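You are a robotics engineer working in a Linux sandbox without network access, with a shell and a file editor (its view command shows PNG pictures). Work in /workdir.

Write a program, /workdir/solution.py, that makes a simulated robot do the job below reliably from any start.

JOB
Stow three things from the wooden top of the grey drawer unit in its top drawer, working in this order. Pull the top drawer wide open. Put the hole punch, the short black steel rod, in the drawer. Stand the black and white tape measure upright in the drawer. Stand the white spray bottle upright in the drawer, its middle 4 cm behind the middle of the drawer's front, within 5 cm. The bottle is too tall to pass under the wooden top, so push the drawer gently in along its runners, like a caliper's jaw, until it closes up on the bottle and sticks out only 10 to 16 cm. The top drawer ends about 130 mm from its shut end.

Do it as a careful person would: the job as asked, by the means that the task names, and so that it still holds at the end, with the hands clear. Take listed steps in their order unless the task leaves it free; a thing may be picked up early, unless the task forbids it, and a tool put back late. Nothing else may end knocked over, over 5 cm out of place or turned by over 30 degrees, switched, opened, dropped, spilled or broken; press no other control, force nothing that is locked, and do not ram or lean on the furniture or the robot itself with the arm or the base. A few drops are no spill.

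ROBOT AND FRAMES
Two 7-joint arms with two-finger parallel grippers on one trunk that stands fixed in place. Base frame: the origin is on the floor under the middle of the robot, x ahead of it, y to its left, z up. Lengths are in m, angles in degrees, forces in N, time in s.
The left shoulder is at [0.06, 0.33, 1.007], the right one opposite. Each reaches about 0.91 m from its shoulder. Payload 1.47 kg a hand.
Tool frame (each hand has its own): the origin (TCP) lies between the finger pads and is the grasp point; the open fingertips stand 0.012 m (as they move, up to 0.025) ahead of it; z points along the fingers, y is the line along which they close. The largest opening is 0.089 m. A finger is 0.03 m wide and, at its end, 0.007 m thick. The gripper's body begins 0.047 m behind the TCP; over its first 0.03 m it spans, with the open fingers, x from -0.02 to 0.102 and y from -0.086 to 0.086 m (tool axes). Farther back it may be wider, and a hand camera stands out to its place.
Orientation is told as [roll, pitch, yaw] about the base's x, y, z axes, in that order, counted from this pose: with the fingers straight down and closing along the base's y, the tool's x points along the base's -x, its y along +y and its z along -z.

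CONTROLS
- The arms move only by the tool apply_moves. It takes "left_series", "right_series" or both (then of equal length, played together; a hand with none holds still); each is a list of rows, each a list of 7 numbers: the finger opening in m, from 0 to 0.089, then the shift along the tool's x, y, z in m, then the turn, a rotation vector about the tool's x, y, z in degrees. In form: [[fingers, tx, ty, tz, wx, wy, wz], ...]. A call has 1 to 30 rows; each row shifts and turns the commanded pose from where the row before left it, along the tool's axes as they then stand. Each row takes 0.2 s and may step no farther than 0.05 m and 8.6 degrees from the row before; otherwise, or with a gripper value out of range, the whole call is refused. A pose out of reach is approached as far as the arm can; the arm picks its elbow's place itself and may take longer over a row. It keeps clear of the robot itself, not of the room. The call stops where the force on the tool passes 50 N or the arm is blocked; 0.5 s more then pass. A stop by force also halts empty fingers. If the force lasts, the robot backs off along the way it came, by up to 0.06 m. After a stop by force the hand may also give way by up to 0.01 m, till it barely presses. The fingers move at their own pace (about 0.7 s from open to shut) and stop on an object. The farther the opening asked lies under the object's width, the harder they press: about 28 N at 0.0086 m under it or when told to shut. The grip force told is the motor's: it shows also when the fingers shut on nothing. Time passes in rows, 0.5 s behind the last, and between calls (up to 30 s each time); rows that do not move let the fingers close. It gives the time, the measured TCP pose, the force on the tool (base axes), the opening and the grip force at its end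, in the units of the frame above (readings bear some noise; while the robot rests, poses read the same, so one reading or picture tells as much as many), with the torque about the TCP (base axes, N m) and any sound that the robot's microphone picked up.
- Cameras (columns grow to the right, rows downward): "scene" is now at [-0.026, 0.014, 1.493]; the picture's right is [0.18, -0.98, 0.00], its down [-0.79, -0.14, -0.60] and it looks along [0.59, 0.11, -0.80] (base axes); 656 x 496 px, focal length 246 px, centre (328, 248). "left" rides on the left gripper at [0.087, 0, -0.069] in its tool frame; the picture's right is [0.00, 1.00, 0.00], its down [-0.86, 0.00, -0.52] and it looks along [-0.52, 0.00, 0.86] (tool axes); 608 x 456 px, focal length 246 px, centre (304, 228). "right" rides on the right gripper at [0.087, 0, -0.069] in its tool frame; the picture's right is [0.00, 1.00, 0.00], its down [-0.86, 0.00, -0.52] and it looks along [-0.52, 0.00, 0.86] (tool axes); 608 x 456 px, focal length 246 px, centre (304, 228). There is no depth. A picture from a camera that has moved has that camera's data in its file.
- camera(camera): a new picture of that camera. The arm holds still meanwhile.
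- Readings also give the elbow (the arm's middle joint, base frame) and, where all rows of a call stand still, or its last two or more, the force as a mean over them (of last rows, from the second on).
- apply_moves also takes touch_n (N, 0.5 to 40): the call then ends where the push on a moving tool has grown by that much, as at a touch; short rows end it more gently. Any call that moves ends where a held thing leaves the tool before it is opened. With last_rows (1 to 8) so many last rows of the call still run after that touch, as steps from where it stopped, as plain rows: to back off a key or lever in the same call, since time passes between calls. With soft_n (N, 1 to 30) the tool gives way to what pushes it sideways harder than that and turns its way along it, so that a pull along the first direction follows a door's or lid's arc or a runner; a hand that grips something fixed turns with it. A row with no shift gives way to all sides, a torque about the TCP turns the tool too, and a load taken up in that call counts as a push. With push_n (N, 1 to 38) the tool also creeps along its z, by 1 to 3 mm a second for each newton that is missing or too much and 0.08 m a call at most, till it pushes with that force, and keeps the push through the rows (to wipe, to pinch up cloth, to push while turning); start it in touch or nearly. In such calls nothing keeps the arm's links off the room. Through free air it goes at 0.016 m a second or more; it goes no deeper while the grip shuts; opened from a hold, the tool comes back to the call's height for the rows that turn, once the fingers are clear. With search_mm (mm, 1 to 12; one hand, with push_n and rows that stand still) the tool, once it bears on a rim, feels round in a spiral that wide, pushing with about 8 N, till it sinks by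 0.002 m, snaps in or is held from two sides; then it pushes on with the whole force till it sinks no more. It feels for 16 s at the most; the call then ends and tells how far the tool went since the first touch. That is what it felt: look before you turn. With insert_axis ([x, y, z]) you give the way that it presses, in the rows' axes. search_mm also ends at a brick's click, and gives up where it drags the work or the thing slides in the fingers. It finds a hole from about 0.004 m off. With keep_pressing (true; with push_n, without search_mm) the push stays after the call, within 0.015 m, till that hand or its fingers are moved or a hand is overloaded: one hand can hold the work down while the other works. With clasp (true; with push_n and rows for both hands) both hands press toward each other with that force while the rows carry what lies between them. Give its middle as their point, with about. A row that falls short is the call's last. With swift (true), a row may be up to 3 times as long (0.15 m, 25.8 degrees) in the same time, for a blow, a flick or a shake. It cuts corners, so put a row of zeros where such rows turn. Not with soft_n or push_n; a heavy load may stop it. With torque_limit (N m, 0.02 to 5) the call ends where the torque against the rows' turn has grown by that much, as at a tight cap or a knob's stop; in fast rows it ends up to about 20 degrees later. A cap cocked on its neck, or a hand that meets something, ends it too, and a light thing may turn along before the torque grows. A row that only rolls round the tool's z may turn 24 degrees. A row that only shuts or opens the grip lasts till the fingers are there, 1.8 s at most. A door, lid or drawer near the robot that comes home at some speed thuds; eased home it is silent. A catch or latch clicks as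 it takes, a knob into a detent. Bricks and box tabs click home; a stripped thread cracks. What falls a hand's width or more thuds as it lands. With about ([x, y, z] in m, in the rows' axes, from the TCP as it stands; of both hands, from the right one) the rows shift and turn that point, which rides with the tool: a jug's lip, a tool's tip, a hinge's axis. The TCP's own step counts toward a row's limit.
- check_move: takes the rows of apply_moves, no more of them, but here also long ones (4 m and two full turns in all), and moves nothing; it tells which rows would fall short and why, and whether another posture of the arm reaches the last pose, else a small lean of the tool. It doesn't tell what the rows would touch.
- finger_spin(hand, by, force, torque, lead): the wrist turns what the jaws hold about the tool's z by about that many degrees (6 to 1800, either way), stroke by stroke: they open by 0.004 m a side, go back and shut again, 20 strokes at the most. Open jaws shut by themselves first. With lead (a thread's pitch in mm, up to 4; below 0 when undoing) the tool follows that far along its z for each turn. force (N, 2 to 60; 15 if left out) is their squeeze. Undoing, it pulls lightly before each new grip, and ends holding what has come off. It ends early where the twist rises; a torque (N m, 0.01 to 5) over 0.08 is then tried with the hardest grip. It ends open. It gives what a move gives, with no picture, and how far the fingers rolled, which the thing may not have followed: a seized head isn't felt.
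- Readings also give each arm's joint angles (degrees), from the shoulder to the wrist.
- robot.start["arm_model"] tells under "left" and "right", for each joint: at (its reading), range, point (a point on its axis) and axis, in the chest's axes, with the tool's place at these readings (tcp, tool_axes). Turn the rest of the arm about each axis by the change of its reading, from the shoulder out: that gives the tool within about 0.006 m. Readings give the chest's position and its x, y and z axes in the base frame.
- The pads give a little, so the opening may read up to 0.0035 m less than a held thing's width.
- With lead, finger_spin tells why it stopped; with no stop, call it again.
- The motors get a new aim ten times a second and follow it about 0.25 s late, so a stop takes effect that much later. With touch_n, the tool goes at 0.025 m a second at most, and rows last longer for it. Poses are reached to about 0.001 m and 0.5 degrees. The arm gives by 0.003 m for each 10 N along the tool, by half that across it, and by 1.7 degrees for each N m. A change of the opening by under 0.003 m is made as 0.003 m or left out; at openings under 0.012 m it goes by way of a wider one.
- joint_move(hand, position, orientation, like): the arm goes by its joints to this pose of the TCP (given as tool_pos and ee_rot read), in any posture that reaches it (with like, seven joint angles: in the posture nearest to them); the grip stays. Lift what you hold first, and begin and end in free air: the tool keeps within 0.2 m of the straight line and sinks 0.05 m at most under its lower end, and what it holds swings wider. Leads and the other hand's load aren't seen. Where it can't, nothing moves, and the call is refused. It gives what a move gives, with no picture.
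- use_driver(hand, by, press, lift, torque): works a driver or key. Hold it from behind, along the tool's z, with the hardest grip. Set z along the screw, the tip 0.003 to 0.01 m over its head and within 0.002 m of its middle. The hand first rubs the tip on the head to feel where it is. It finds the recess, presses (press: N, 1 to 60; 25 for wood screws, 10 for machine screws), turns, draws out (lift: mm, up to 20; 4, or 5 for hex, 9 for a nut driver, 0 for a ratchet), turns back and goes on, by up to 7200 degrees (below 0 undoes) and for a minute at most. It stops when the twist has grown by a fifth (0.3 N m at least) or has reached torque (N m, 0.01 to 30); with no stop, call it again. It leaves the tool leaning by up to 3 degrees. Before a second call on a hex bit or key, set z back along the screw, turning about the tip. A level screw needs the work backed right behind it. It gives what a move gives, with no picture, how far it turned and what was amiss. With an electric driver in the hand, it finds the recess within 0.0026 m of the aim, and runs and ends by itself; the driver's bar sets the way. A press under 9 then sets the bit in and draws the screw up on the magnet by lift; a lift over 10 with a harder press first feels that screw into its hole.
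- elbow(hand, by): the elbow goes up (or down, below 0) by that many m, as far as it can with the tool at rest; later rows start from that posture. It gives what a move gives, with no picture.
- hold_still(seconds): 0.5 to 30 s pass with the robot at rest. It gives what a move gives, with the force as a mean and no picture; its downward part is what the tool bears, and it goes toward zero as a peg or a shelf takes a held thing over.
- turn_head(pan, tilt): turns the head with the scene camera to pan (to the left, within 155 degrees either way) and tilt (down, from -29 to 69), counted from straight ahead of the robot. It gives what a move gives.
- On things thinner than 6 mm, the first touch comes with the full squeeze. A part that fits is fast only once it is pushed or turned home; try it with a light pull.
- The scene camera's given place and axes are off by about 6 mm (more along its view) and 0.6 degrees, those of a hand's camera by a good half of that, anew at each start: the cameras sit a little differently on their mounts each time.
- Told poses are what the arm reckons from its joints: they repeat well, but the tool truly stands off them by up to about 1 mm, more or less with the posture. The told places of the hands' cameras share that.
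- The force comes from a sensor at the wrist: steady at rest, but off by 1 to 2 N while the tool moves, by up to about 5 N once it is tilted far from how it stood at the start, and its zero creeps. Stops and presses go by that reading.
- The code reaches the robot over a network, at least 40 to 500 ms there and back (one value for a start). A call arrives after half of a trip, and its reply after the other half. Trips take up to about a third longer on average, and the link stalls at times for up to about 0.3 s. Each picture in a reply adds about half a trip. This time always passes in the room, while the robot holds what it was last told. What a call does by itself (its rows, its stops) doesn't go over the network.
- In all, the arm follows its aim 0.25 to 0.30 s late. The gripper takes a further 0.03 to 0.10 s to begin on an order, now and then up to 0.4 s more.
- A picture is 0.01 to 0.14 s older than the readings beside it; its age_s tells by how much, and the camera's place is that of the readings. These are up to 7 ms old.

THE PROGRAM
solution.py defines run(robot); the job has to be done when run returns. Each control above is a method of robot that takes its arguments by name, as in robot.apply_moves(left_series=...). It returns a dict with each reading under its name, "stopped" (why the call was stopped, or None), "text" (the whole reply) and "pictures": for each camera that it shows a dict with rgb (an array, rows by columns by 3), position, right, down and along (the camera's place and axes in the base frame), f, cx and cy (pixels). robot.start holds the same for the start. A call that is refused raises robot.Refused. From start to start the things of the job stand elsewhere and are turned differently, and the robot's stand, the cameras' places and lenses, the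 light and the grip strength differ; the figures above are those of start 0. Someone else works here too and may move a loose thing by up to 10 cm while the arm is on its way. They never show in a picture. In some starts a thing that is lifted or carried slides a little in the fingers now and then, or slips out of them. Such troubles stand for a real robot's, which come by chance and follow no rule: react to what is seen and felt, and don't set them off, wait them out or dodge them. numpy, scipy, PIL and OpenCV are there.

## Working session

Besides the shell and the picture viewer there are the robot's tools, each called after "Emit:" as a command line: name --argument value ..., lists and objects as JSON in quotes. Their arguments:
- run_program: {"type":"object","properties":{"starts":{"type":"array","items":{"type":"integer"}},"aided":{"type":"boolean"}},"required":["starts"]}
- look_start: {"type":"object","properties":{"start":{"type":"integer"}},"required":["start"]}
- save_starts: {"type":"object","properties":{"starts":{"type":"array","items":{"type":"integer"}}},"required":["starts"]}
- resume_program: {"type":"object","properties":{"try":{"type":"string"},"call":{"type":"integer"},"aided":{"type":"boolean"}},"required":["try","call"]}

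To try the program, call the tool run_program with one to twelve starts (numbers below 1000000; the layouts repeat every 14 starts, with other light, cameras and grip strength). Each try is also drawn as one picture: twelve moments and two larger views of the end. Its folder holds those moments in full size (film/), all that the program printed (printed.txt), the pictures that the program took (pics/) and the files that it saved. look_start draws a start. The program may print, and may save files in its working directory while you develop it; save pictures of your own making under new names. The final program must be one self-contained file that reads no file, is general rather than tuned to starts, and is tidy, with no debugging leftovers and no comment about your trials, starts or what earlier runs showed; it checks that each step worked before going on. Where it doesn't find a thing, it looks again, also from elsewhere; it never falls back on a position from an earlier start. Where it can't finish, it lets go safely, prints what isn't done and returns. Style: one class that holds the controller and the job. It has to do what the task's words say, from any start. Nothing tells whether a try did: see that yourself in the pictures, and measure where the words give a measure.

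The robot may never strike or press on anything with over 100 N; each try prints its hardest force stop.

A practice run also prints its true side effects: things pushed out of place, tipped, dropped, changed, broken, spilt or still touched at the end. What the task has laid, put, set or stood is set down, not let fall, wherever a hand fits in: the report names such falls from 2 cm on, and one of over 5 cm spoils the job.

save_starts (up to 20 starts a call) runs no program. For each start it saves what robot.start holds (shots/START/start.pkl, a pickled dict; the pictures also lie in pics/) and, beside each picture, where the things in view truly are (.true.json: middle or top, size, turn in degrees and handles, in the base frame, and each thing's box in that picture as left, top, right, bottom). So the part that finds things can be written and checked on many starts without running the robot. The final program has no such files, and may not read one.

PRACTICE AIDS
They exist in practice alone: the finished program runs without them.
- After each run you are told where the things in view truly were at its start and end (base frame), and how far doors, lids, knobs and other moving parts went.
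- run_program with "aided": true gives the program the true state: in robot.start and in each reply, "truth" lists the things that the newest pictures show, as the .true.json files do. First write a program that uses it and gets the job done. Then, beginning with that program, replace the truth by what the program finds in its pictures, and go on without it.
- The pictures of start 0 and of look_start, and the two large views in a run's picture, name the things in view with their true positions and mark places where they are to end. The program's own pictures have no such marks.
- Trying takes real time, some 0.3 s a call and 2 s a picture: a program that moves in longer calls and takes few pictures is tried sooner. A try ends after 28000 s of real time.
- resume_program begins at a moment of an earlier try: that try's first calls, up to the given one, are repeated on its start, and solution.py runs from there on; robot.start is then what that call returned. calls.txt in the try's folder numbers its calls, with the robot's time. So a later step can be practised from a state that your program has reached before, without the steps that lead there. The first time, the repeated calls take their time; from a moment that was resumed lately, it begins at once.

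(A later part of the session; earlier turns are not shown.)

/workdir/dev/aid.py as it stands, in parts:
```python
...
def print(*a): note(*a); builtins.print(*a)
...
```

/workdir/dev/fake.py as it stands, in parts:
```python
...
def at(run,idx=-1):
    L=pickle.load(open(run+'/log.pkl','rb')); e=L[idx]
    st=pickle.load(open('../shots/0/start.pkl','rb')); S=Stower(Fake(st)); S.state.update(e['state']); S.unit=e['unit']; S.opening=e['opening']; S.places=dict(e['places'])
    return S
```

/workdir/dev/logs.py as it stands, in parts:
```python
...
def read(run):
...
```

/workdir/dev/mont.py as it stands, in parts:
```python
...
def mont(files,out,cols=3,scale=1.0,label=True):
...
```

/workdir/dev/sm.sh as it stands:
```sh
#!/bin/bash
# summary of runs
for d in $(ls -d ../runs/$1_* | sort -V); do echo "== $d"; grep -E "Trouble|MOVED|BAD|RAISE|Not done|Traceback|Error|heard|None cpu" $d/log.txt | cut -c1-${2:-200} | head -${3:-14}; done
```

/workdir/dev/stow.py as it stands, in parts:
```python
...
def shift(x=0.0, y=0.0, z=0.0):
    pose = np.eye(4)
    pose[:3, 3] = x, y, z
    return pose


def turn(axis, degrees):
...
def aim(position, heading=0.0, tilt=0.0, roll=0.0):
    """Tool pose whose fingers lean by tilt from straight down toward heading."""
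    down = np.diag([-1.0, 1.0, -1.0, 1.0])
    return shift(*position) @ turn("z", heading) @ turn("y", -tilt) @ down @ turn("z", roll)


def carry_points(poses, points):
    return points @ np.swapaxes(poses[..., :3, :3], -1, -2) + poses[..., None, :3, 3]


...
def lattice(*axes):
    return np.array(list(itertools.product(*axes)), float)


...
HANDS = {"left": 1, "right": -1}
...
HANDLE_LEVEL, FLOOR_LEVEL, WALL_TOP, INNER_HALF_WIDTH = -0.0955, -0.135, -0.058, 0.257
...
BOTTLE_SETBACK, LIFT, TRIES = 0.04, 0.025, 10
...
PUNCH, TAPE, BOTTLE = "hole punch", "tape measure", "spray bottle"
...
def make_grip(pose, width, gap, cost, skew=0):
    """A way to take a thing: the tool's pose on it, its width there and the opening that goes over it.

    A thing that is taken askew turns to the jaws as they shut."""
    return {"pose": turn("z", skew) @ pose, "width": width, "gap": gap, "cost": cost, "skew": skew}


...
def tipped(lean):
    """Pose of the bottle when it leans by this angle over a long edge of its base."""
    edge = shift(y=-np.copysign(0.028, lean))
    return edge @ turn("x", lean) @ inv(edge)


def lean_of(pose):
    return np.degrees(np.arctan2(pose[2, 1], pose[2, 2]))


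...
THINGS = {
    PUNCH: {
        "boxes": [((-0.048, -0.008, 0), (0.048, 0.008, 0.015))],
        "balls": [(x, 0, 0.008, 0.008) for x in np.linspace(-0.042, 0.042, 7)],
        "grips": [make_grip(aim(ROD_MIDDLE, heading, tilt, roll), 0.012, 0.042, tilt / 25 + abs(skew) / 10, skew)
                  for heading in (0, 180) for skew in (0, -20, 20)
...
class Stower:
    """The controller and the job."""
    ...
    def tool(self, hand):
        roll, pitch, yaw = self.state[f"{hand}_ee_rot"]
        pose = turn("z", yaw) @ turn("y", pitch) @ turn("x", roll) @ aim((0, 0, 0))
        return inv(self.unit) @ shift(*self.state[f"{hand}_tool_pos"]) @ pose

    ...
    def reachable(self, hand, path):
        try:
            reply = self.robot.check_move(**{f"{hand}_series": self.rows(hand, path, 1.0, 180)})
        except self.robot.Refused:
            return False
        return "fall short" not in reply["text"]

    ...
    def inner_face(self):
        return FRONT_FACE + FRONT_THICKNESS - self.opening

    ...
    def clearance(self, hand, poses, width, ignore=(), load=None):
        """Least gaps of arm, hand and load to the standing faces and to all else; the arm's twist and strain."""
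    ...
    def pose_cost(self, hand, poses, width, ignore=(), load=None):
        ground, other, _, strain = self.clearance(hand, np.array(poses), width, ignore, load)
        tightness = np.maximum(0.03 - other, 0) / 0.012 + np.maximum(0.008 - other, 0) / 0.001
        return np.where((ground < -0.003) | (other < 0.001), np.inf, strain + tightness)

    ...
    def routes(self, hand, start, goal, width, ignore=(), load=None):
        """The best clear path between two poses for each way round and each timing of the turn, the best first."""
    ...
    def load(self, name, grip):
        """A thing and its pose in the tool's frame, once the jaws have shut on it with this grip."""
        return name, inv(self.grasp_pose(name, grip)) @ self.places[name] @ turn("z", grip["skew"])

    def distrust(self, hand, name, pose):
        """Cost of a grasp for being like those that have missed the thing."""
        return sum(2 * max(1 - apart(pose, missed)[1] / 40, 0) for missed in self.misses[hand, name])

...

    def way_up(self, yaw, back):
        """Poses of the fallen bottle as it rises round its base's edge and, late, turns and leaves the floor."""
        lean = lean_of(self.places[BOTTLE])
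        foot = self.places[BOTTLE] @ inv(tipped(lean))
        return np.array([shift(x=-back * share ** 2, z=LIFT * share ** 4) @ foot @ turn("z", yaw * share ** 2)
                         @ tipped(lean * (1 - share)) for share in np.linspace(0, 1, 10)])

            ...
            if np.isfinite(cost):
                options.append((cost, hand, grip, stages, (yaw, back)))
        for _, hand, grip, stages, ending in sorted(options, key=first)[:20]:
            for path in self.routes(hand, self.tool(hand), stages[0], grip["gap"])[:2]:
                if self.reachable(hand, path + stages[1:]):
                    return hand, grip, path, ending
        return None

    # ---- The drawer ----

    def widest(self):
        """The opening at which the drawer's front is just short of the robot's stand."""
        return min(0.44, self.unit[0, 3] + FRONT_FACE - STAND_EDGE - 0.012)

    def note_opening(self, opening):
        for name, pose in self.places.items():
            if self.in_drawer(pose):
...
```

```bash
cd /workdir/dev; ./sm.sh 021 220 9; cat mont.py; ls ../runs/021_start2 ../runs/021_start2/film; ls ../runs/021_start2/pics | tail -5
```

```text
== ../runs/021_start0
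Trouble DROP tape measure 0.93 [-0.091, -0.13, 0.059]
Trouble: the right hand did not arrive: dropped on purpose.
MOVED 259.9 spray bottle (0.674, 0.178, 1.03, 98.0, 0) -> (0.674, 0.178, 1.03, 117.0, 0)
Trouble DROP spray bottle 0.66 [-0.026, 0.058, 0.285]
Trouble: the left hand did not arrive: dropped on purpose.
  273.6 l n2  [-0.0258, 0.0582, 0.2872] F [1.2, 0.4, -0.8] M [-0.1, 0.17, -0.08] w 0.0415 q [33, 5, -9, 82, 28, 79, -68] st 0.0  heard: thud
MOVED 273.6 spray bottle (0.513, 0.009, 1.023, 90.0, 17) -> (0.503, -0.033, 0.895, 90.0, 0)
== ../runs/021_start1
Trouble DROP tape measure 0.74 [-0.046, 0.091, 0.054]
Trouble: the right hand did not arrive: dropped on purpose.
MOVED 213.5 tape measure (0.457, 0.043, 0.776, -107.0, 90) -> (0.459, 0.047, 0.776, -105.0, 90)
  281.1 l n18  [-0.0693, 0.0066, 0.2839] F [-1.5, -1.3, -0.8] M [0.12, -0.19, 0.1] w 0.0356 q [24, -6, 11, 97, 26, 71, -59] st 0.0  heard: thud
Trouble DROP spray bottle 0.9 [-0.069, 0.007, 0.284]
Trouble: the left hand did not arrive: dropped on purpose.
== ../runs/021_start2
MOVED 97.2 hole punch (0.648, -0.003, 0.901, 180.0, 88) -> (0.653, -0.002, 0.901, 178.0, 88)
Trouble: the right hand did not arrive: stopped in row 4 (right hand): the held thing left the tool.
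MOVED 127.0 hole punch (0.652, -0.001, 0.901, 177.0, 88) -> (0.657, -0.001, 0.901, 176.0, 88)
MOVED 171.1 tape measure (0.792, -0.072, 0.928, 158.0, 1) -> (0.791, -0.073, 0.928, 167.0, 0)
  178.6 r n4  [-0.09, -0.1309, -0.0093] F [0.3, -0.7, 0.1] M [0.06, 0.04, 0.04] w 0.0435 q [115, -13, -72, 141, -70, 55, -57] st 0.0  heard: thud
Trouble DROP tape measure 1.15 [-0.09, -0.131, -0.009]
Trouble: the right hand did not arrive: dropped on purpose.
Trouble: the tape measure is not where it was seen before.
Trouble DROP spray bottle 0.9 [-0.138, 0.013, 0.217]
== ../runs/021_start3
  162.0 r n24  [-0.0906, 0.1298, 0.0597] F [0.1, -0.3, -0.1] M [0.04, 0.01, 0.03] w 0.0076 q [58, 7, 5, 117, -49, 57, 107] st 0.0 stopped in row 24 (right hand): the held thing left the tool heard: thud
Trouble: the right hand did not arrive: stopped in row 24 (right hand): the held thing left the tool.
Trouble DROP tape measure 1.14 [-0.09, 0.13, -0.011]
Trouble: the right hand did not arrive: dropped on purpose.
MOVED 285.8 spray bottle (0.638, 0.154, 1.03, -84.0, 0) -> (0.637, 0.153, 1.03, -64.0, 0)
MOVED 292.6 tape measure (0.4, 0.077, 0.794, 165.0, 1) -> (0.399, 0.085, 0.794, 170.0, 1)
Trouble DROP spray bottle 0.77 [-0.046, 0.03, 0.284]
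MOVED 294.3 tape measure (0.399, 0.085, 0.794, 170.0, 1) -> (0.395, 0.127, 0.794, -163.0, 1)
Trouble: the left hand did not arrive: dropped on purpose.
== ../runs/021_start4
Trouble DROP tape measure 0.75 [-0.047, 0.115, 0.061]
Trouble: the right hand did not arrive: dropped on purpose.
MOVED 194.7 tape measure (0.583, 0.093, 0.928, 168.0, 1) -> (0.582, 0.097, 0.928, 180.0, 0)
  274.4 l n15  [-0.1067, 0.0417, 0.285] F [0.1, 0.1, 0.2] M [-0.01, -0.02, -0.02] w 0.0356 q [81, 48, -114, 77, 78, 136, 59] st 0.0  heard: thud
Trouble DROP spray bottle 0.84 [-0.107, 0.042, 0.285]
Trouble: the left hand did not arrive: dropped on purpose.
== ../runs/021_start5
Trouble DROP tape measure 0.58 [0.005, -0.116, 0.06]
Trouble: the right hand did not arrive: dropped on purpose.
MOVED 272.5 spray bottle (0.634, 0.178, 1.03, 66.0, 0) -> (0.632, 0.178, 1.03, 46.0, 0)
Trouble DROP spray bottle 0.74 [-0.012, 0.068, 0.285]
Trouble: the left hand did not arrive: dropped on purpose.
  289.5 l n2  [-0.0117, 0.0676, 0.2946] F [-0.3, 0.0, 0.6] M [0.03, -0.03, 0.03] w 0.0416 q [9, -1, 15, 90, 27, 78, -67] st 0.0  heard: thud
RAISE None lean 90.0
RAISE None lean 90.0
RAISE None lean 90.0
== ../runs/021_start6
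MOVED 106.9 hole punch (0.648, -0.053, 0.901, 180.0, 88) -> (0.644, -0.053, 0.901, 178.0, 88)
MOVED 153.8 tape measure (0.77, -0.068, 0.928, 19.0, 1) -> (0.768, -0.064, 0.929, 23.0, 0)
  161.1 r n3  [-0.0905, 0.1294, 0.0085] F [0.2, -0.1, 0.0] M [0.0, 0.03, 0.01] w 0.0436 q [93, 13, -45, 126, -20, 21, 53] st 0.0  heard: thud
Trouble DROP tape measure 1.04 [-0.091, 0.129, 0.008]
Trouble: the right hand did not arrive: dropped on purpose.
LOAD 43 spray@[0.138, 0.234, 0.001] e[6, -2, 1] 1° tilt0 up1.0 seen tilt 1.2 sc 355.7 ag 0.84 mv 23 nominal [1, 0, 24] 1° tilt0 up1.0 BAD
Trouble: the spray bottle slid in the jaws.
  335.1 l n6  [-0.0709, 0.0077, 0.1795] F [0.3, -0.4, -0.7] M [0.0, 0.03, -0.02] w 0.0356 q [26, 0, 7, 106, 29, 58, -68] st 0.0  heard: thud
Trouble DROP spray bottle 1.25 [-0.071, 0.008, 0.18]
== ../runs/021_start7
Trouble DROP tape measure 0.7 [-0.044, -0.093, 0.059]
Trouble: the left hand did not arrive: dropped on purpose.
Trouble DROP spray bottle 0.82 [-0.057, 0.014, 0.284]
Trouble: the left hand did not arrive: dropped on purpose.
MOVED 299.9 spray bottle (0.488, -0.038, 0.897, 91.0, 3) -> (0.493, -0.044, 0.895, 91.0, 0)
== ../runs/021_start8
  159.7 r n18  [-0.0902, -0.1302, 0.0596] F [0.3, 0.0, -0.2] M [-0.01, 0.04, 0.01] w 0.0436 q [16, -12, 2, 132, -11, 60, 99] st 0.0  heard: thud
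Trouble DROP tape measure 0.9 [-0.09, -0.13, 0.06]
Trouble: the right hand did not arrive: dropped on purpose.
PLAN tape measure None cpu 0.2
PLAN tape measure None cpu 0.1
PLAN tape measure None cpu 0.1
Trouble: no hand gets at the tape measure.
PLAN tape measure None cpu 0.2
PLAN tape measure None cpu 0.2
== ../runs/021_start9
Trouble DROP tape measure 0.62 [-0.038, -0.135, 0.059]
Trouble: the right hand did not arrive: dropped on purpose.
Trouble: the right hand did not arrive: stopped in row 6 (right hand): the force on the tool passed its limit at 59 N (the readings are from after the stop).
MOVED 159.3 tape measure (0.509, -0.146, 0.827, 120.0, 49) -> (0.528, -0.161, 0.794, 128.0, 1)
PLAN tape measure None cpu 0.2
  233.8 l n14  [-0.1129, 0.0504, 0.2844] F [-0.1, 0.3, 0.5] M [0.03, -0.02, 0.02] w 0.0356 q [76, 48, -111, 79, 84, 143, 54] st 0.0  heard: thud
MOVED 233.8 hole punch (0.449, 0.122, 0.766, 177.0, 88) -> (0.527, 0.16, 0.766, 42.0, 88)
Trouble DROP spray bottle 0.81 [-0.113, 0.05, 0.284]
Trouble: the left hand did not arrive: dropped on purpose.
import sys,cv2,numpy as np
def mont(files,out,cols=3,scale=1.0,label=True):
    ims=[cv2.imread(f) if isinstance(f,str) else f for f in files]
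    H=max(i.shape[0] for i in ims);W=max(i.shape[1] for i in ims)
    ims=[cv2.copyMakeBorder(i,0,H-i.shape[0],0,W-i.shape[1],0) for i in ims]
    if label:
        for i,f in zip(ims,files):
            if isinstance(f,str): cv2.putText(i,f.split('/')[-1][:-4],(3,14),0,0.5,(0,255,255),1)
    while len(ims)%cols: ims.append(np.zeros_like(ims[0]))
    m=np.vstack([np.hstack(ims[i:i+cols]) for i in range(0,len(ims),cols)])
    if scale!=1: m=cv2.resize(m,None,fx=scale,fy=scale,interpolation=cv2.INTER_AREA if scale<1 else cv2.INTER_CUBIC)
    cv2.imwrite(out,m)
if __name__=='__main__':
    mont(sys.argv[4:],sys.argv[1],int(sys.argv[2]),float(sys.argv[3]))
../runs/021_start2:
calls.txt
film
film.png
log.pkl
log.txt
pics
printed.txt
solution.py

../runs/021_start2/film:
00_0s.png
01_35s.png
02_77s.png
03_107s.png
04_146s.png
05_206s.png
06_245s.png
07_322s.png
08_381s.png
09_413s.png
10_431s.png
11_443s.png
270_left.png
271_right.json
271_right.png
272_scene.json
272_scene.png
```

```bash
cd /workdir/dev; python - <<'E'
import glob,cv2
from mont import mont
ims=[]
for s in (2,3,5,6):
    f=sorted(glob.glob(f'../runs/021_start{s}/pics/*_scene.png'))[-1]; ims.append(cv2.imread(f)[130:440,130:560])
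f=sorted(glob.glob(f'../runs/021_start8/pics/*_scene.png'))
ims.append(cv2.imread(f[8])[130:440,130:560])
f=sorted(glob.glob(f'../runs/021_start8/pics/*_right.png'))
ims.append(cv2.resize(cv2.imread(f[14]),(430,310)))
mont(ims,'../o.png',3,1.3,False)
E
for s in 2 3 5 6; do grep -E "SURVEY" ../runs/021_start$s/log.txt | tail -1 | cut -c1-300; done;  grep -E "SURVEY|STUDY" ../runs/021_start8/log.txt | sed -n 4,8p| cut -c1-300; grep -B8 -A3 "59 N" ../runs/021_start9/log.txt | cut -c1-260 | head -30
```

```text
SURVEY 85 open 0.3946/0.3949 hole @[-0.09, 0.13, -0.135] e[1, 4, 0] 3° tilt88 up1.0 | tape @[-0.097, -0.135, -0.135] e[9, 38, 0] -62° tilt1 up1.0 BAD | spray lean 90 tilt91 centre e[6, -9, 0] ['spra 44', 'tape 25', 'hole 19'] cpu 3.8
SURVEY 74 open 0.3456/0.3473 hole @[-0.09, -0.129, -0.135] e[1, 4, 0] 3° tilt88 up1.0 | tape @[-0.093, 0.182, -0.135] e[2, 3, -1] -2° tilt1 up1.0 | spray lean 90 tilt91 centre e[-3, 0, 0] ['spra 166', 'tape 74', 'hole 26'] cpu 4.4
SURVEY 72 open 0.3458/0.3533 hole @[-0.091, 0.129, -0.135] e[5, 1, 0] 2° tilt88 up1.0 | tape @[-0.092, -0.135, -0.135] e[2, -1, 0] -1° tilt1 up1.0 | spray lean 90 tilt91 centre e[-7, -1, 0] ['spra 181', 'tape 50', 'hole 29'] cpu 4.6
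SURVEY 85 open 0.3957/0.3954 hole @[-0.09, -0.13, -0.135] e[-1, 2, 0] 3° tilt88 up1.0 | tape @[-0.091, 0.134, -0.135] e[-3, 1, -1] -3° tilt1 up1.0 | spray lean 90 tilt91 centre e[5, -8, 0] ['spra 66', 'tape 60', 'hole 26'] cpu 4.2
STUDY 24 tape seen tilt 90L true tilt90 z0.776 centre e[0, -2, -1] y-1.0 True far: tape seen tilt 90L true tilt90 z0.776 centre e[-1, -2, -1] cpu 1.7
SURVEY 24 open 0.3940/0.3938 hole @[-0.091, 0.129, -0.135] e[-2, 0, -1] 2° tilt88 up1.0 | tape seen tilt 90L true tilt90 z0.776 centre e[0, -2, -1] | spray@[0.199, 0.062, 0.0] e[1, -5, -1] -4° tilt0 up1.0 ['spra 500', 'tape 67', 'hole 26'] cpu 6.6
STUDY 28 tape seen tilt 90L true tilt90 z0.776 centre e[0, -2, -1] y1.0 True far: tape seen tilt 90L true tilt90 z0.776 centre e[0, -2, -1] cpu 1.1
SURVEY 28 open 0.3940/0.3938 hole @[-0.091, 0.129, -0.135] e[-2, 0, -1] 2° tilt88 up1.0 | tape seen tilt 90L true tilt90 z0.776 centre e[0, -2, -1] | spray@[0.198, 0.062, 0.0] e[0, -5, -1] -2° tilt0 up1.0 ['spra 504', 'tape 70', 'hole 27'] cpu 5.7
STUDY 32 tape seen tilt 90L true tilt90 z0.776 centre e[0, -2, -1] y1.0 True far: tape seen tilt 90L true tilt90 z0.776 centre e[0, -2, -1] cpu 1.2
  146.4 r n10 {'touch_n': 3.0} [0.1513, -0.1487, 0.0345] F [-0.5, 0.2, 0.1] M [0.0, -0.06, 0.02] w 0.0768 q [17, 36, 12, 77, -40, 69, 99] st 0.0 
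INSPECT 20 tape @[0.151, -0.148, 0.0] e[1, 2, 0] -0° tilt1 up1.0 sc 31.2 ag 0.91 mv 0 before [1, 2, 0] -0° tilt1 up1.0
  148.3 r n2  [0.1512, -0.1485, 0.0346] F [-0.8, 0.0, 0.2] M [0.1, -0.04, 0.02] w 0.032 q [17, 36, 12, 77, -40, 69, 99] st 0.0 
  149.7 r n4  [0.1518, -0.1483, 0.0597] F [-0.3, 0.2, -2.8] M [-0.01, -0.04, 0.0] w 0.032 q [17, 35, 12, 74, -39, 72, 97] st 0.0 
  153.4 r n14  [-0.0378, -0.135, 0.059] F [-2.7, -0.7, 1.5] M [-0.03, 0.09, -0.05] w 0.044 q [20, 5, 16, 116, -34, 66, 112] st 0.0 
Trouble DROP tape measure 0.62 [-0.038, -0.135, 0.059]
  156.2 r n2  [-0.0392, -0.1311, 0.0655] F [-9.6, 1.9, 10.0] M [0.09, 0.06, 0.09] w 0.0372 q [20, 4, 16, 116, -34, 66, 112] st 0.0 
Trouble: the right hand did not arrive: dropped on purpose.
  158.0 r n6  [-0.0371, -0.135, -0.0309] F [-0.5, 0.5, -2.2] M [0.03, -0.02, 0.01] w 0.032 q [21, 13, 14, 121, -41, 56, 122] st 0.0 stopped in row 6 (right hand): the force on the tool passed its limit at 59 N (the readings are from
Trouble: the right hand did not arrive: stopped in row 6 (right hand): the force on the tool passed its limit at 59 N (the readings are from after the stop).
  159.3 r n2  [-0.038, -0.1355, -0.0295] F [-7.3, -2.6, 1.9] M [0.15, -0.3, 0.12] w 0.0484 q [21, 12, 14, 122, -41, 55, 122] st 0.0 
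MOVED 159.3 tape measure (0.509, -0.146, 0.827, 120.0, 49) -> (0.528, -0.161, 0.794, 128.0, 1)
  161.5 r n8  [-0.0522, -0.1083, 0.0615] F [-0.2, 0.0, -0.2] M [0.01, -0.03, 0.0] w 0.0496 q [23, 5, 17, 114, -34, 68, 115] st 0.0 
```

View /workdir/o.png

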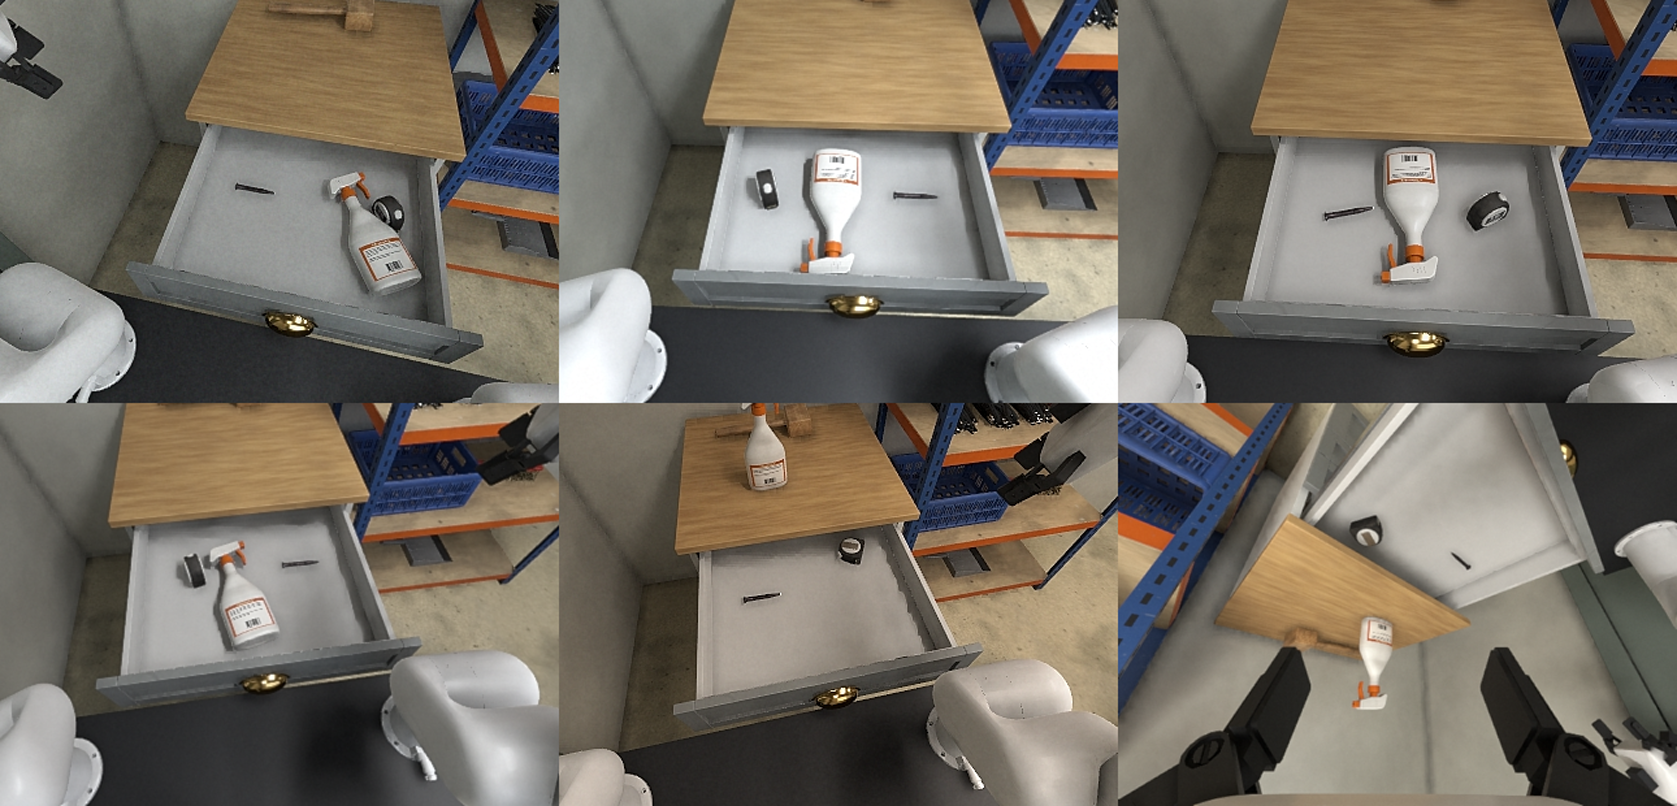

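```bash
cd /workdir/runs; ls | sed 's/_.*//' | sort | uniq -c | tr '\n' ' '; echo; for d in 01[0-8]_* ; do [ -f $d/log.txt ] || continue; grep -q "class.*Dropper" $d/solution.py && continue; r=$(grep -E "Trouble|RAISE|Not done|thud" $d/log.txt | sed -E 's/.*heard: thud/thud/; s/Trouble: //; s/the (left|right) hand did not arrive: //; s/stopped in row [0-9]+ \((left|right) hand\): //' | cut -c1-60 | uniq | head -6 | tr '\n' '|'); [ -n "$r" ] && echo $d $r; done
```

```text
      1 002       1 003       1 004       1 005       1 006       2 007       1 008       7 009       8 010       4 013      12 014       1 015       1 016      12 017       4 018       8 019       8 020      10 021 
010_start10 no hand gets at the tape measure.|Not done: stow the tape measure; stow the spray bottle; push|
010_start11 no hand gets at the tape measure.|Not done: stow the tape measure; stow the spray bottle; push|
010_start2 thud|the held thing left the tool; the commanded pose is now the |thud|the held thing left the tool; the commanded pose is now the |the spray bottle slid in the jaws.|
013_start10 the tape measure is not where it was seen before.|out of reach.|
013_start11 thud, thud|the held thing left the tool; the commanded pose is now the |no hand gets at the hole punch.|the spray bottle is not where it was seen before.|the tape measure slid in the jaws.|Not done: stow the hole punch; stow the tape measure.|
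014_start11 thud|the held thing left the tool; the commanded pose is now the |Not done: stow the tape measure; stow the spray bottle; push|
014_start2 thud|the held thing left the tool; the commanded pose is now the |the jaws missed the spray bottle.|out of reach.|the jaws missed the spray bottle.|out of reach.|
014_start4 the hole punch slipped from the jaws.|
014_start7 the held thing left the tool; the commanded pose is now the |
015_start11 RAISE ('right', [0.0, 0.97, -0.26], (0, 0)) lean -75.0|the fingers met the spray bottle.|RAISE ('right', [0.0, 0.97, -0.26], (0, 0)) lean -75.0|the fingers met the spray bottle.|RAISE ('right', [0.0, 0.97, -0.26], (0, 0)) lean -74.9999999|the fingers met the spray bottle.|
016_start11 RAISE ('right', [0.0, 0.97, -0.26], (0, 0)) lean -75.0|
017_start14 the spray bottle is not where it was seen before.|
017_start15 the held thing left the tool; the commanded pose is now the |thud|the held thing left the tool; the commanded pose is now the |
017_start17 the held thing left the tool; the commanded pose is now the |thud|the held thing left the tool; the commanded pose is now the |the spray bottle is not where it was seen before.|Not done: stow the spray bottle; push the drawer up to the b|
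017_start18 the spray bottle is not where it was seen before.|Not done: stow the spray bottle; push the drawer up to the b|
017_start19 thud|the held thing left the tool; the commanded pose is now the |
017_start20 the force on the tool passed its limit at 54 N (the readings|
017_start23 the spray bottle is not where it was seen before.|Not done: stow the spray bottle; push the drawer up to the b|
017_start24 the held thing left the tool; the commanded pose is now the |
018_start18 thud|the held thing left the tool.|
```

```bash
cd /workdir/dev; cat fake.py p1.py p2.py r1.py; cat logs.py
```

```text
from logs import *
import stow
class Fake:
    def __init__(s,start): s.start=start
    def check_move(s,**k): return {'text':'every row is in reach'}
def at(run,idx=-1):
    L=pickle.load(open(run+'/log.pkl','rb')); e=L[idx]
    st=pickle.load(open('../shots/0/start.pkl','rb')); S=Stower(Fake(st)); S.state.update(e['state']); S.unit=e['unit']; S.opening=e['opening']; S.places=dict(e['places'])
    return S
from pv import *
L=read('../runs/'+sys.argv[1]); ims=[]
for k in map(int,sys.argv[2:]):
    e=L[k]; S=ctx(e); v=view(S,e); P=dict(S.places)
    if S.held: P[S.held[0]]=S.tool([h for h in HANDS if not S.parked(h)][0])@S.held[1]
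    im=overlay(S,v,P); im[v['hidden']]=im[v['hidden']]*0.75+[50,0,0]; cv2.putText(im,str(k),(3,14),0,0.5,(0,255,255),1); ims.append(im)
mont(ims,'/tmp/a.png',min(3,len(ims)))
from pv import *
L=read('../runs/'+sys.argv[1]); ks=list(map(int,sys.argv[2:])); ims=[]; cl=[]; S=None
k0=max(k for k in range(ks[0]) if L[k]['tag']=='SURVEY')
for e in L[k0-2:k0+1]: S=ctx(e,S); view(S,e)
for k in ks:
    e=L[k]; S=ctx(e,S); v=view(S,e); P=dict(S.places)
    if S.held: P[S.held[0]]=S.tool([h for h in HANDS if not S.parked(h)][0])@S.held[1]
    im=overlay(S,v,P); im[v['hidden']]=im[v['hidden']]*0.75+[50,0,0]; cv2.putText(im,str(k),(3,14),0,0.5,(0,255,255),1); ims.append(im)
    cl.append(overlay(S,v,P,im=classes(v)))
    for n in P: g=S.gains(S.without_others(v,n),n,P[n]); print(k,e['cam'],n,'+%.1f -%.1f'%(g[g>0].sum(),-g[g<0].sum()))
mont(ims+cl,'/tmp/a.png',len(ims))
from pv import *
for run in sorted(glob.glob('../runs/017_*')):
    L=read(run); ks=[k for k,e in enumerate(L) if e['tag']=='LOAD'][:1]
    for k in ks:
        e=L[k]; S=ctx(e); hand=e['cam']; start=S.tool(hand)
        pl=S.placings(hand,start,S.held,S.width(hand),S.spots_in_drawer(BOTTLE))
        for c,st in pl[:2]:
            R=S.routes(hand,start,st[0],S.width(hand),(BOTTLE,'back'),S.held)
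            print(run[8:],hand,'cost %.1f'%c,np.round((st[0]@S.held[1])[:2,3],2),len(R))
            for p in R[:1]:
                B=np.array([start]+p)@S.held[1]; print('    ',' '.join('%.2f,%.2f,%.2f/%d'%(*b[:3,3],np.degrees(np.arctan2(b[1,0],b[0,0]))) for b in B[[0,3,6,9]]),'| tw',np.round(S.posture(hand,np.array([start]+p))[2]).astype(int).tolist(),np.round(S.posture(hand,np.array([start]+p))[3],1).max())
import pickle,glob,cv2,numpy as np,sys
from numpy.linalg import inv,norm
from stow import *
def read(run):
    L=pickle.load(open(run+'/log.pkl','rb'))
    old=int(run.split('/')[-1][:3])<=10
    for e in L:
        if old:
            e['unit']=e['unit']@shift(0.001); e['places']={n:shift(-0.001)@P for n,P in e['places'].items()}
        p=e['pic']; p['rgb']=cv2.imdecode(p['rgb'],1)
        for k in('position','right','down','along'): p[k]=np.array(p[k])
    return L
def tool(state,hand):
    roll,pitch,yaw=state[f"{hand}_ee_rot"]
    return shift(*state[f"{hand}_tool_pos"])@turn("z",yaw)@turn("y",pitch)@turn("x",roll)@aim((0,0,0))
def true_pose(t):
    n=t['name']; c=t['centre']
    if n==PUNCH: return shift(c[0],c[1],c[2]-0.006)@turn('z',t['yaw']-90)
    if n==TAPE: return shift(c[0],c[1],c[2]-0.0335)@turn('z',t['yaw'])
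    return shift(c[0],c[1],c[2]-0.135)@turn('z',t['yaw'])@shift(0.0035)
```

```bash
cd /workdir/dev; export OMP_NUM_THREADS=1 OPENBLAS_NUM_THREADS=1; cat > q1.py <<'E'
from fake import *
import time
np.set_printoptions(precision=3,suppress=True,linewidth=200)
for s in (2,3,5,6):
    S=at(f'../runs/021_start{s}'); S.places=pickle.load(open(f'../runs/021_start{s}/log.pkl','rb'))[-1]['places']
    P=S.places[BOTTLE]; print(s,'unit',S.unit[:3,3],'base',P[:3,3],'axis',P[:3,2],'inner',S.inner_face())
    side=np.copysign(90,-lean_of(P))
    for hand,tilt,roll in itertools.product(HANDS,(90,75,60),(0,180)):
        grip = make_grip(aim((0.002, 0, 0.185), side, tilt, roll) @ shift(z=-0.008), 0.033, 0.048, (90 - tilt) / 30)
        w0=P@grip['pose']; g,o,tw,st=S.clearance(hand,np.array([w0@shift(z=z) for z in(-0.1,-0.05,0)]),0.048,(BOTTLE,PUNCH,'back'))
        print('  ',hand,tilt,roll,'g %.3f o %.3f'%(g.min(),o.min()),'tw',tw.round(),'st',st.round(1))
E
python q1.py
```

```text
2 unit [ 0.54  -0.003  0.895] base [-0.257 -0.208 -0.107] axis [0.839 0.545 0.   ] inner -0.33461659420284373
   left 90 0 g 0.013 o -0.015 tw [82. 82. 82.] st [0. 0. 0.]
   left 90 180 g 0.002 o -0.015 tw [262. 262. 262.] st [0. 0. 0.]
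   left 75 0 g 0.010 o -0.015 tw [70. 70. 69.] st [0. 0. 0.]
   left 75 180 g -0.024 o -0.015 tw [250. 250. 249.] st [0. 0. 0.]
   left 60 0 g -0.018 o -0.012 tw [62. 61. 60.] st [0. 0. 0.]
   left 60 180 g -0.017 o -0.017 tw [242. 241. 240.] st [0. 0. 0.]
   right 90 0 g 0.013 o -0.015 tw [2. 2. 2.] st [2.1 2.1 2.1]
   right 90 180 g 0.002 o -0.015 tw [182. 182. 182.] st [0. 0. 0.]
   right 75 0 g 0.010 o -0.015 tw [2. 2. 2.] st [2.2 2.2 2.2]
   right 75 180 g -0.024 o -0.015 tw [182. 182. 182.] st [0. 0. 0.]
   right 60 0 g -0.018 o -0.012 tw [2. 2. 2.] st [2.2 2.2 2.2]
   right 60 180 g -0.017 o -0.017 tw [182. 182. 182.] st [0. 0. 0.]
3 unit [ 0.49  -0.053  0.895] base [-0.01   0.038 -0.107] axis [-1.  0.  0.] inner -0.28561659420284374
   left 90 0 g 0.013 o 0.028 tw [236. 236. 236.] st [0. 0. 0.]
   left 90 180 g 0.013 o -0.019 tw [56. 56. 56.] st [0. 0. 0.]
   left 75 0 g 0.010 o -0.002 tw [255. 256. 258.] st [0. 0. 0.]
   left 75 180 g 0.010 o -0.028 tw [75. 76. 78.] st [0. 0. 0.]
   left 60 0 g 0.008 o -0.026 tw [279. 282. 286.] st [0.3 0.3 0.2]
   left 60 180 g 0.008 o -0.028 tw [ 99. 102. 106.] st [0.3 0.3 0.2]
   right 90 0 g 0.013 o 0.028 tw [127. 127. 127.] st [0. 0. 0.]
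   right 90 180 g 0.013 o -0.019 tw [307. 307. 307.] st [0. 0. 0.]
   right 75 0 g 0.010 o -0.002 tw [107. 106. 104.] st [0.1 0.3 0.4]
   right 75 180 g 0.010 o -0.028 tw [287. 286. 284.] st [0.1 0.3 0.4]
   right 60 0 g 0.008 o -0.026 tw [83. 80. 74.] st [0.9 1.  0.9]
   right 60 180 g 0.008 o -0.028 tw [263. 260. 254.] st [0.9 1.  0.9]
5 unit [ 0.49  -0.053  0.895] base [ 0.026  0.014 -0.107] axis [-0.999 -0.052  0.   ] inner -0.2858165942028438
   left 90 0 g 0.013 o 0.049 tw [238. 238. 238.] st [0. 0. 0.]
   left 90 180 g 0.013 o 0.013 tw [58. 58. 58.] st [0. 0. 0.]
   left 75 0 g 0.010 o 0.033 tw [255. 256. 258.] st [0. 0. 0.]
   left 75 180 g 0.010 o -0.007 tw [75. 76. 78.] st [0. 0. 0.]
   left 60 0 g 0.008 o 0.010 tw [278. 280. 284.] st [0. 0. 0.]
   left 60 180 g 0.008 o -0.028 tw [ 98. 100. 104.] st [0. 0. 0.]
   right 90 0 g 0.013 o 0.049 tw [137. 137. 137.] st [0. 0. 0.]
   right 90 180 g 0.013 o 0.013 tw [317. 317. 317.] st [0.1 0.1 0.1]
   right 75 0 g 0.010 o 0.033 tw [120. 118. 115.] st [0.5 0.6 0.6]
   right 75 180 g 0.010 o -0.007 tw [300. 298. 295.] st [0.5 0.6 0.6]
   right 60 0 g 0.008 o 0.010 tw [94. 89. 81.] st [1.5 1.5 1.3]
   right 60 180 g 0.008 o -0.028 tw [274. 269. 261.] st [1.5 1.5 1.3]
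6 unit [ 0.54  -0.053  0.895] base [-0.283 -0.01  -0.107] axis [0.959 0.284 0.   ] inner -0.3357165942028437
   left 90 0 g 0.013 o 0.011 tw [59. 59. 59.] st [0. 0. 0.]
   left 90 180 g -0.006 o 0.011 tw [239. 239. 239.] st [0. 0. 0.]
   left 75 0 g 0.010 o 0.009 tw [48. 47. 47.] st [0. 0. 0.]
   left 75 180 g -0.026 o 0.002 tw [228. 227. 227.] st [0. 0. 0.]
   left 60 0 g -0.021 o 0.002 tw [42. 41. 40.] st [0.1 0.2 0.2]
   left 60 180 g -0.017 o -0.028 tw [222. 221. 220.] st [0. 0. 0.]
   right 90 0 g 0.013 o 0.011 tw [336. 336. 336.] st [1. 1. 1.]
   right 90 180 g -0.006 o 0.011 tw [156. 156. 156.] st [0. 0. 0.]
   right 75 0 g 0.010 o 0.009 tw [340. 341. 341.] st [1.3 1.3 1.3]
   right 75 180 g -0.026 o 0.002 tw [160. 161. 161.] st [0. 0. 0.]
   right 60 0 g -0.021 o 0.002 tw [341. 342. 343.] st [1.5 1.4 1.4]
   right 60 180 g -0.017 o -0.028 tw [161. 162. 163.] st [0.2 0.  0. ]
```

```bash
cd /workdir/dev; export OMP_NUM_THREADS=1 OPENBLAS_NUM_THREADS=1; python - <<'E'
s=open('stow.py').read()
old=s[s.index('    def way_up(self, yaw, back):'):s.index('    # ---- The drawer ----')]
new='''    def way_up(self, yaw, along, back):
        """Poses of the fallen bottle as it rises and turns, while its base slides along after it and back."""
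        lean = lean_of(self.places[BOTTLE])
        foot = self.places[BOTTLE] @ inv(tipped(lean))
        slide = -np.copysign(along, lean) * foot[:3, 1] - (back, 0, 0)
        return np.array([shift(*slide * share + (0, 0, LIFT * share ** 4)) @ foot @ turn("z", yaw * share ** 2)
                         @ tipped(lean * (1 - share)) for share in np.linspace(0, 1, 10)])

    def plan_raising(self):
        """A hand, a grip on the fallen bottle's neck, the path to a pose short of it, and how its way up ends."""
        endings = lattice(range(-120, 121, 30), (0, 0.06, 0.12, 0.18), (-0.05, 0, 0.05))
        ways, options = np.array([self.way_up(*ending) for ending in endings]), []
        side = np.copysign(90, -lean_of(self.places[BOTTLE]))
        for hand, tilt, roll in itertools.product(HANDS, (90, 75, 60), (0, 180)):
            grip = make_grip(aim((0.002, 0, 0.185), side, tilt, roll) @ shift(z=-0.008), 0.033, 0.048, (90 - tilt) / 30)
            tools, load = ways @ grip["pose"], (BOTTLE, inv(grip["pose"]))
            stages = np.concatenate([tools[:, :1] @ [shift(z=z) for z in (-0.1, -0.066, -0.033)], tools,
                                     tools[:, -1:] @ shift(z=-0.06)], axis=1)
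            gaps = np.minimum(*self.clearance(hand, tools, grip["gap"], (BOTTLE, PUNCH), load)[:2])
            costs = (grip["cost"] + np.abs(endings) @ (1 / 45, 5, 15) + self.distrust(hand, BOTTLE, tools[0, 0])
                     + self.pose_cost(hand, stages, grip["gap"], (BOTTLE, PUNCH, "back")).max(axis=1)
                     + self.pose_cost(hand, shift(z=-LIFT) @ tools[:, -1], grip["gap"], (BOTTLE,), load))
            costs[gaps.min(axis=1) < gaps[:, 0] - 0.004] = np.inf
            options += [(costs[k], hand, grip, list(stages[k]), endings[k]) for k in np.argsort(costs)[:8]]
        for cost, hand, grip, stages, ending in sorted(options, key=first)[:24]:
            for path in self.routes(hand, self.tool(hand), stages[0], grip["gap"])[:2] if np.isfinite(cost) else ():
                if self.reachable(hand, path + stages[1:]):
                    return hand, grip, path, ending
        return None

'''
s=s.replace(old,new)
open('stow.py','w').write(s)
E
cat > q2.py <<'E'
from fake import *
import time,importlib
from multiprocessing import Pool
np.set_printoptions(precision=3,suppress=True,linewidth=200)
M=importlib.import_module(sys.argv[1]) if len(sys.argv)>1 else stow
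def mk(s):
    S0=at(f'../runs/021_start{s}'); S=M.Stower(S0.robot); S.__dict__.update(S0.__dict__); S.places=pickle.load(open(f'../runs/021_start{s}/log.pkl','rb'))[-1]['places']; return S
BASE={s:mk(s) for s in (2,3,5,6)}
def one(k):
    r=np.random.default_rng(k); S=BASE[(3,6)[k%2]]
    S.places={PUNCH:shift(-0.13,0.13,FLOOR_LEVEL)@turn('z',90),TAPE:shift(-0.13,-0.13,FLOOR_LEVEL)@turn('z',r.uniform(0,180))}
    for _ in range(500):
        yaw=r.choice([90,-90])+r.normal()*35
        P=shift(r.uniform(S.inner_face(),0.05),r.normal()*0.08,FLOOR_LEVEL)@turn('z',yaw)@tipped(r.choice([90,-90]))
        pts=carry_points(P,np.vstack([p for _,p in THINGS[BOTTLE]['parts']]))
        if pts[:,0].min()>S.inner_face() and abs(pts[:,1]).max()<INNER_HALF_WIDTH and pts[:,0].max()<0.06 and norm(pts[:,:2]-S.places[TAPE][:2,3],axis=1).min()>0.035: break
    S.places[BOTTLE]=P; p=S.plan_raising(); q=p
    if not p: S.places.pop(TAPE); q=S.plan_raising()
    return k,bool(p),bool(q),P[:2,3].round(2).tolist(),P[:2,2].round(2).tolist(),round(S.inner_face(),2),q and (q[0],list(q[3]))
if __name__=='__main__':
    for s,S in BASE.items():
        t=time.time(); p=S.plan_raising(); print(s,p and (p[0],p[1]['cost'],p[3]),round(time.time()-t,1))
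    with Pool(2) as p: R=p.map(one,range(60))
    print(sum(r[1] for r in R),sum(r[2] for r in R),len(R))
    for r in R:
        if not r[2] and M is stow: print(r)
E
timeout 280 python q2.py stow_v7; timeout 280 python q2.py
```

```text
2 None 0.6
3 None 0.6
5 None 0.6
6 None 0.6
19 19 60
2 None 0.6
3 ('right', 0.0, array([-60.  ,   0.12,   0.  ])) 0.8
5 ('left', 0.5, array([30.  ,  0.18,  0.  ])) 0.8
6 ('left', 0.0, array([30.  ,  0.12,  0.  ])) 0.7
46 48 60
(1, False, False, [0.01, 0.03], [-0.32, -0.95], np.float64(-0.34), None)
(2, False, False, [-0.23, 0.14], [0.97, -0.25], np.float64(-0.29), None)
(8, False, False, [-0.22, 0.02], [0.89, 0.46], np.float64(-0.29), None)
(17, False, False, [-0.24, 0.01], [1.0, 0.01], np.float64(-0.34), None)
(26, False, False, [-0.18, 0.15], [0.74, -0.67], np.float64(-0.29), None)
(27, False, False, [0.0, -0.09], [-0.17, 0.99], np.float64(-0.34), None)
(30, False, False, [-0.24, 0.04], [0.99, 0.11], np.float64(-0.29), None)
(41, False, False, [-0.24, 0.04], [0.99, -0.17], np.float64(-0.34), None)
(45, False, False, [-0.16, 0.09], [0.6, -0.8], np.float64(-0.34), None)
(46, False, False, [-0.22, 0.08], [0.87, 0.5], np.float64(-0.29), None)
(50, False, False, [-0.22, -0.04], [0.96, 0.27], np.float64(-0.29), None)
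(56, False, False, [-0.2, 0.04], [0.86, 0.52], np.float64(-0.29), None)
```

```bash
cd /workdir/dev; export OMP_NUM_THREADS=1 OPENBLAS_NUM_THREADS=1; python - <<'E'
s=open('stow.py').read()
s=s.replace('''        for hand, tilt, roll in itertools.product(HANDS, (90, 75, 60), (0, 180)):
            grip = make_grip(aim((0.002, 0, 0.185), side, tilt, roll) @ shift(z=-0.008), 0.033, 0.048, (90 - tilt) / 30)
''','''        leans = [(0, 90), (0, 75), (0, 60), (0, 102), (0, 112), (20, 90), (-20, 90)]
        for hand, (aside, tilt), roll in itertools.product(HANDS, leans, (0, 180)):
            grip = make_grip(aim((0.002, 0, 0.185), side + aside, tilt, roll) @ shift(z=-0.008), 0.033, 0.048,
                             abs(90 - tilt) / 30 + abs(aside) / 10)
''')
open('stow.py','w').write(s)
E
timeout 280 python q2.py
```

```text
2 None 1.3
3 ('right', 0.0, array([-60.  ,   0.12,   0.  ])) 1.5
5 ('left', 0.5, array([30.  ,  0.18,  0.  ])) 1.5
6 ('left', 0.0, array([30.  ,  0.12,  0.  ])) 1.5
46 50 60
(2, False, False, [-0.23, 0.14], [0.97, -0.25], np.float64(-0.29), None)
(8, False, False, [-0.22, 0.02], [0.89, 0.46], np.float64(-0.29), None)
(17, False, False, [-0.24, 0.01], [1.0, 0.01], np.float64(-0.34), None)
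(26, False, False, [-0.18, 0.15], [0.74, -0.67], np.float64(-0.29), None)
(27, False, False, [0.0, -0.09], [-0.17, 0.99], np.float64(-0.34), None)
(30, False, False, [-0.24, 0.04], [0.99, 0.11], np.float64(-0.29), None)
(41, False, False, [-0.24, 0.04], [0.99, -0.17], np.float64(-0.34), None)
(46, False, False, [-0.22, 0.08], [0.87, 0.5], np.float64(-0.29), None)
(50, False, False, [-0.22, -0.04], [0.96, 0.27], np.float64(-0.29), None)
(56, False, False, [-0.2, 0.04], [0.86, 0.52], np.float64(-0.29), None)
```

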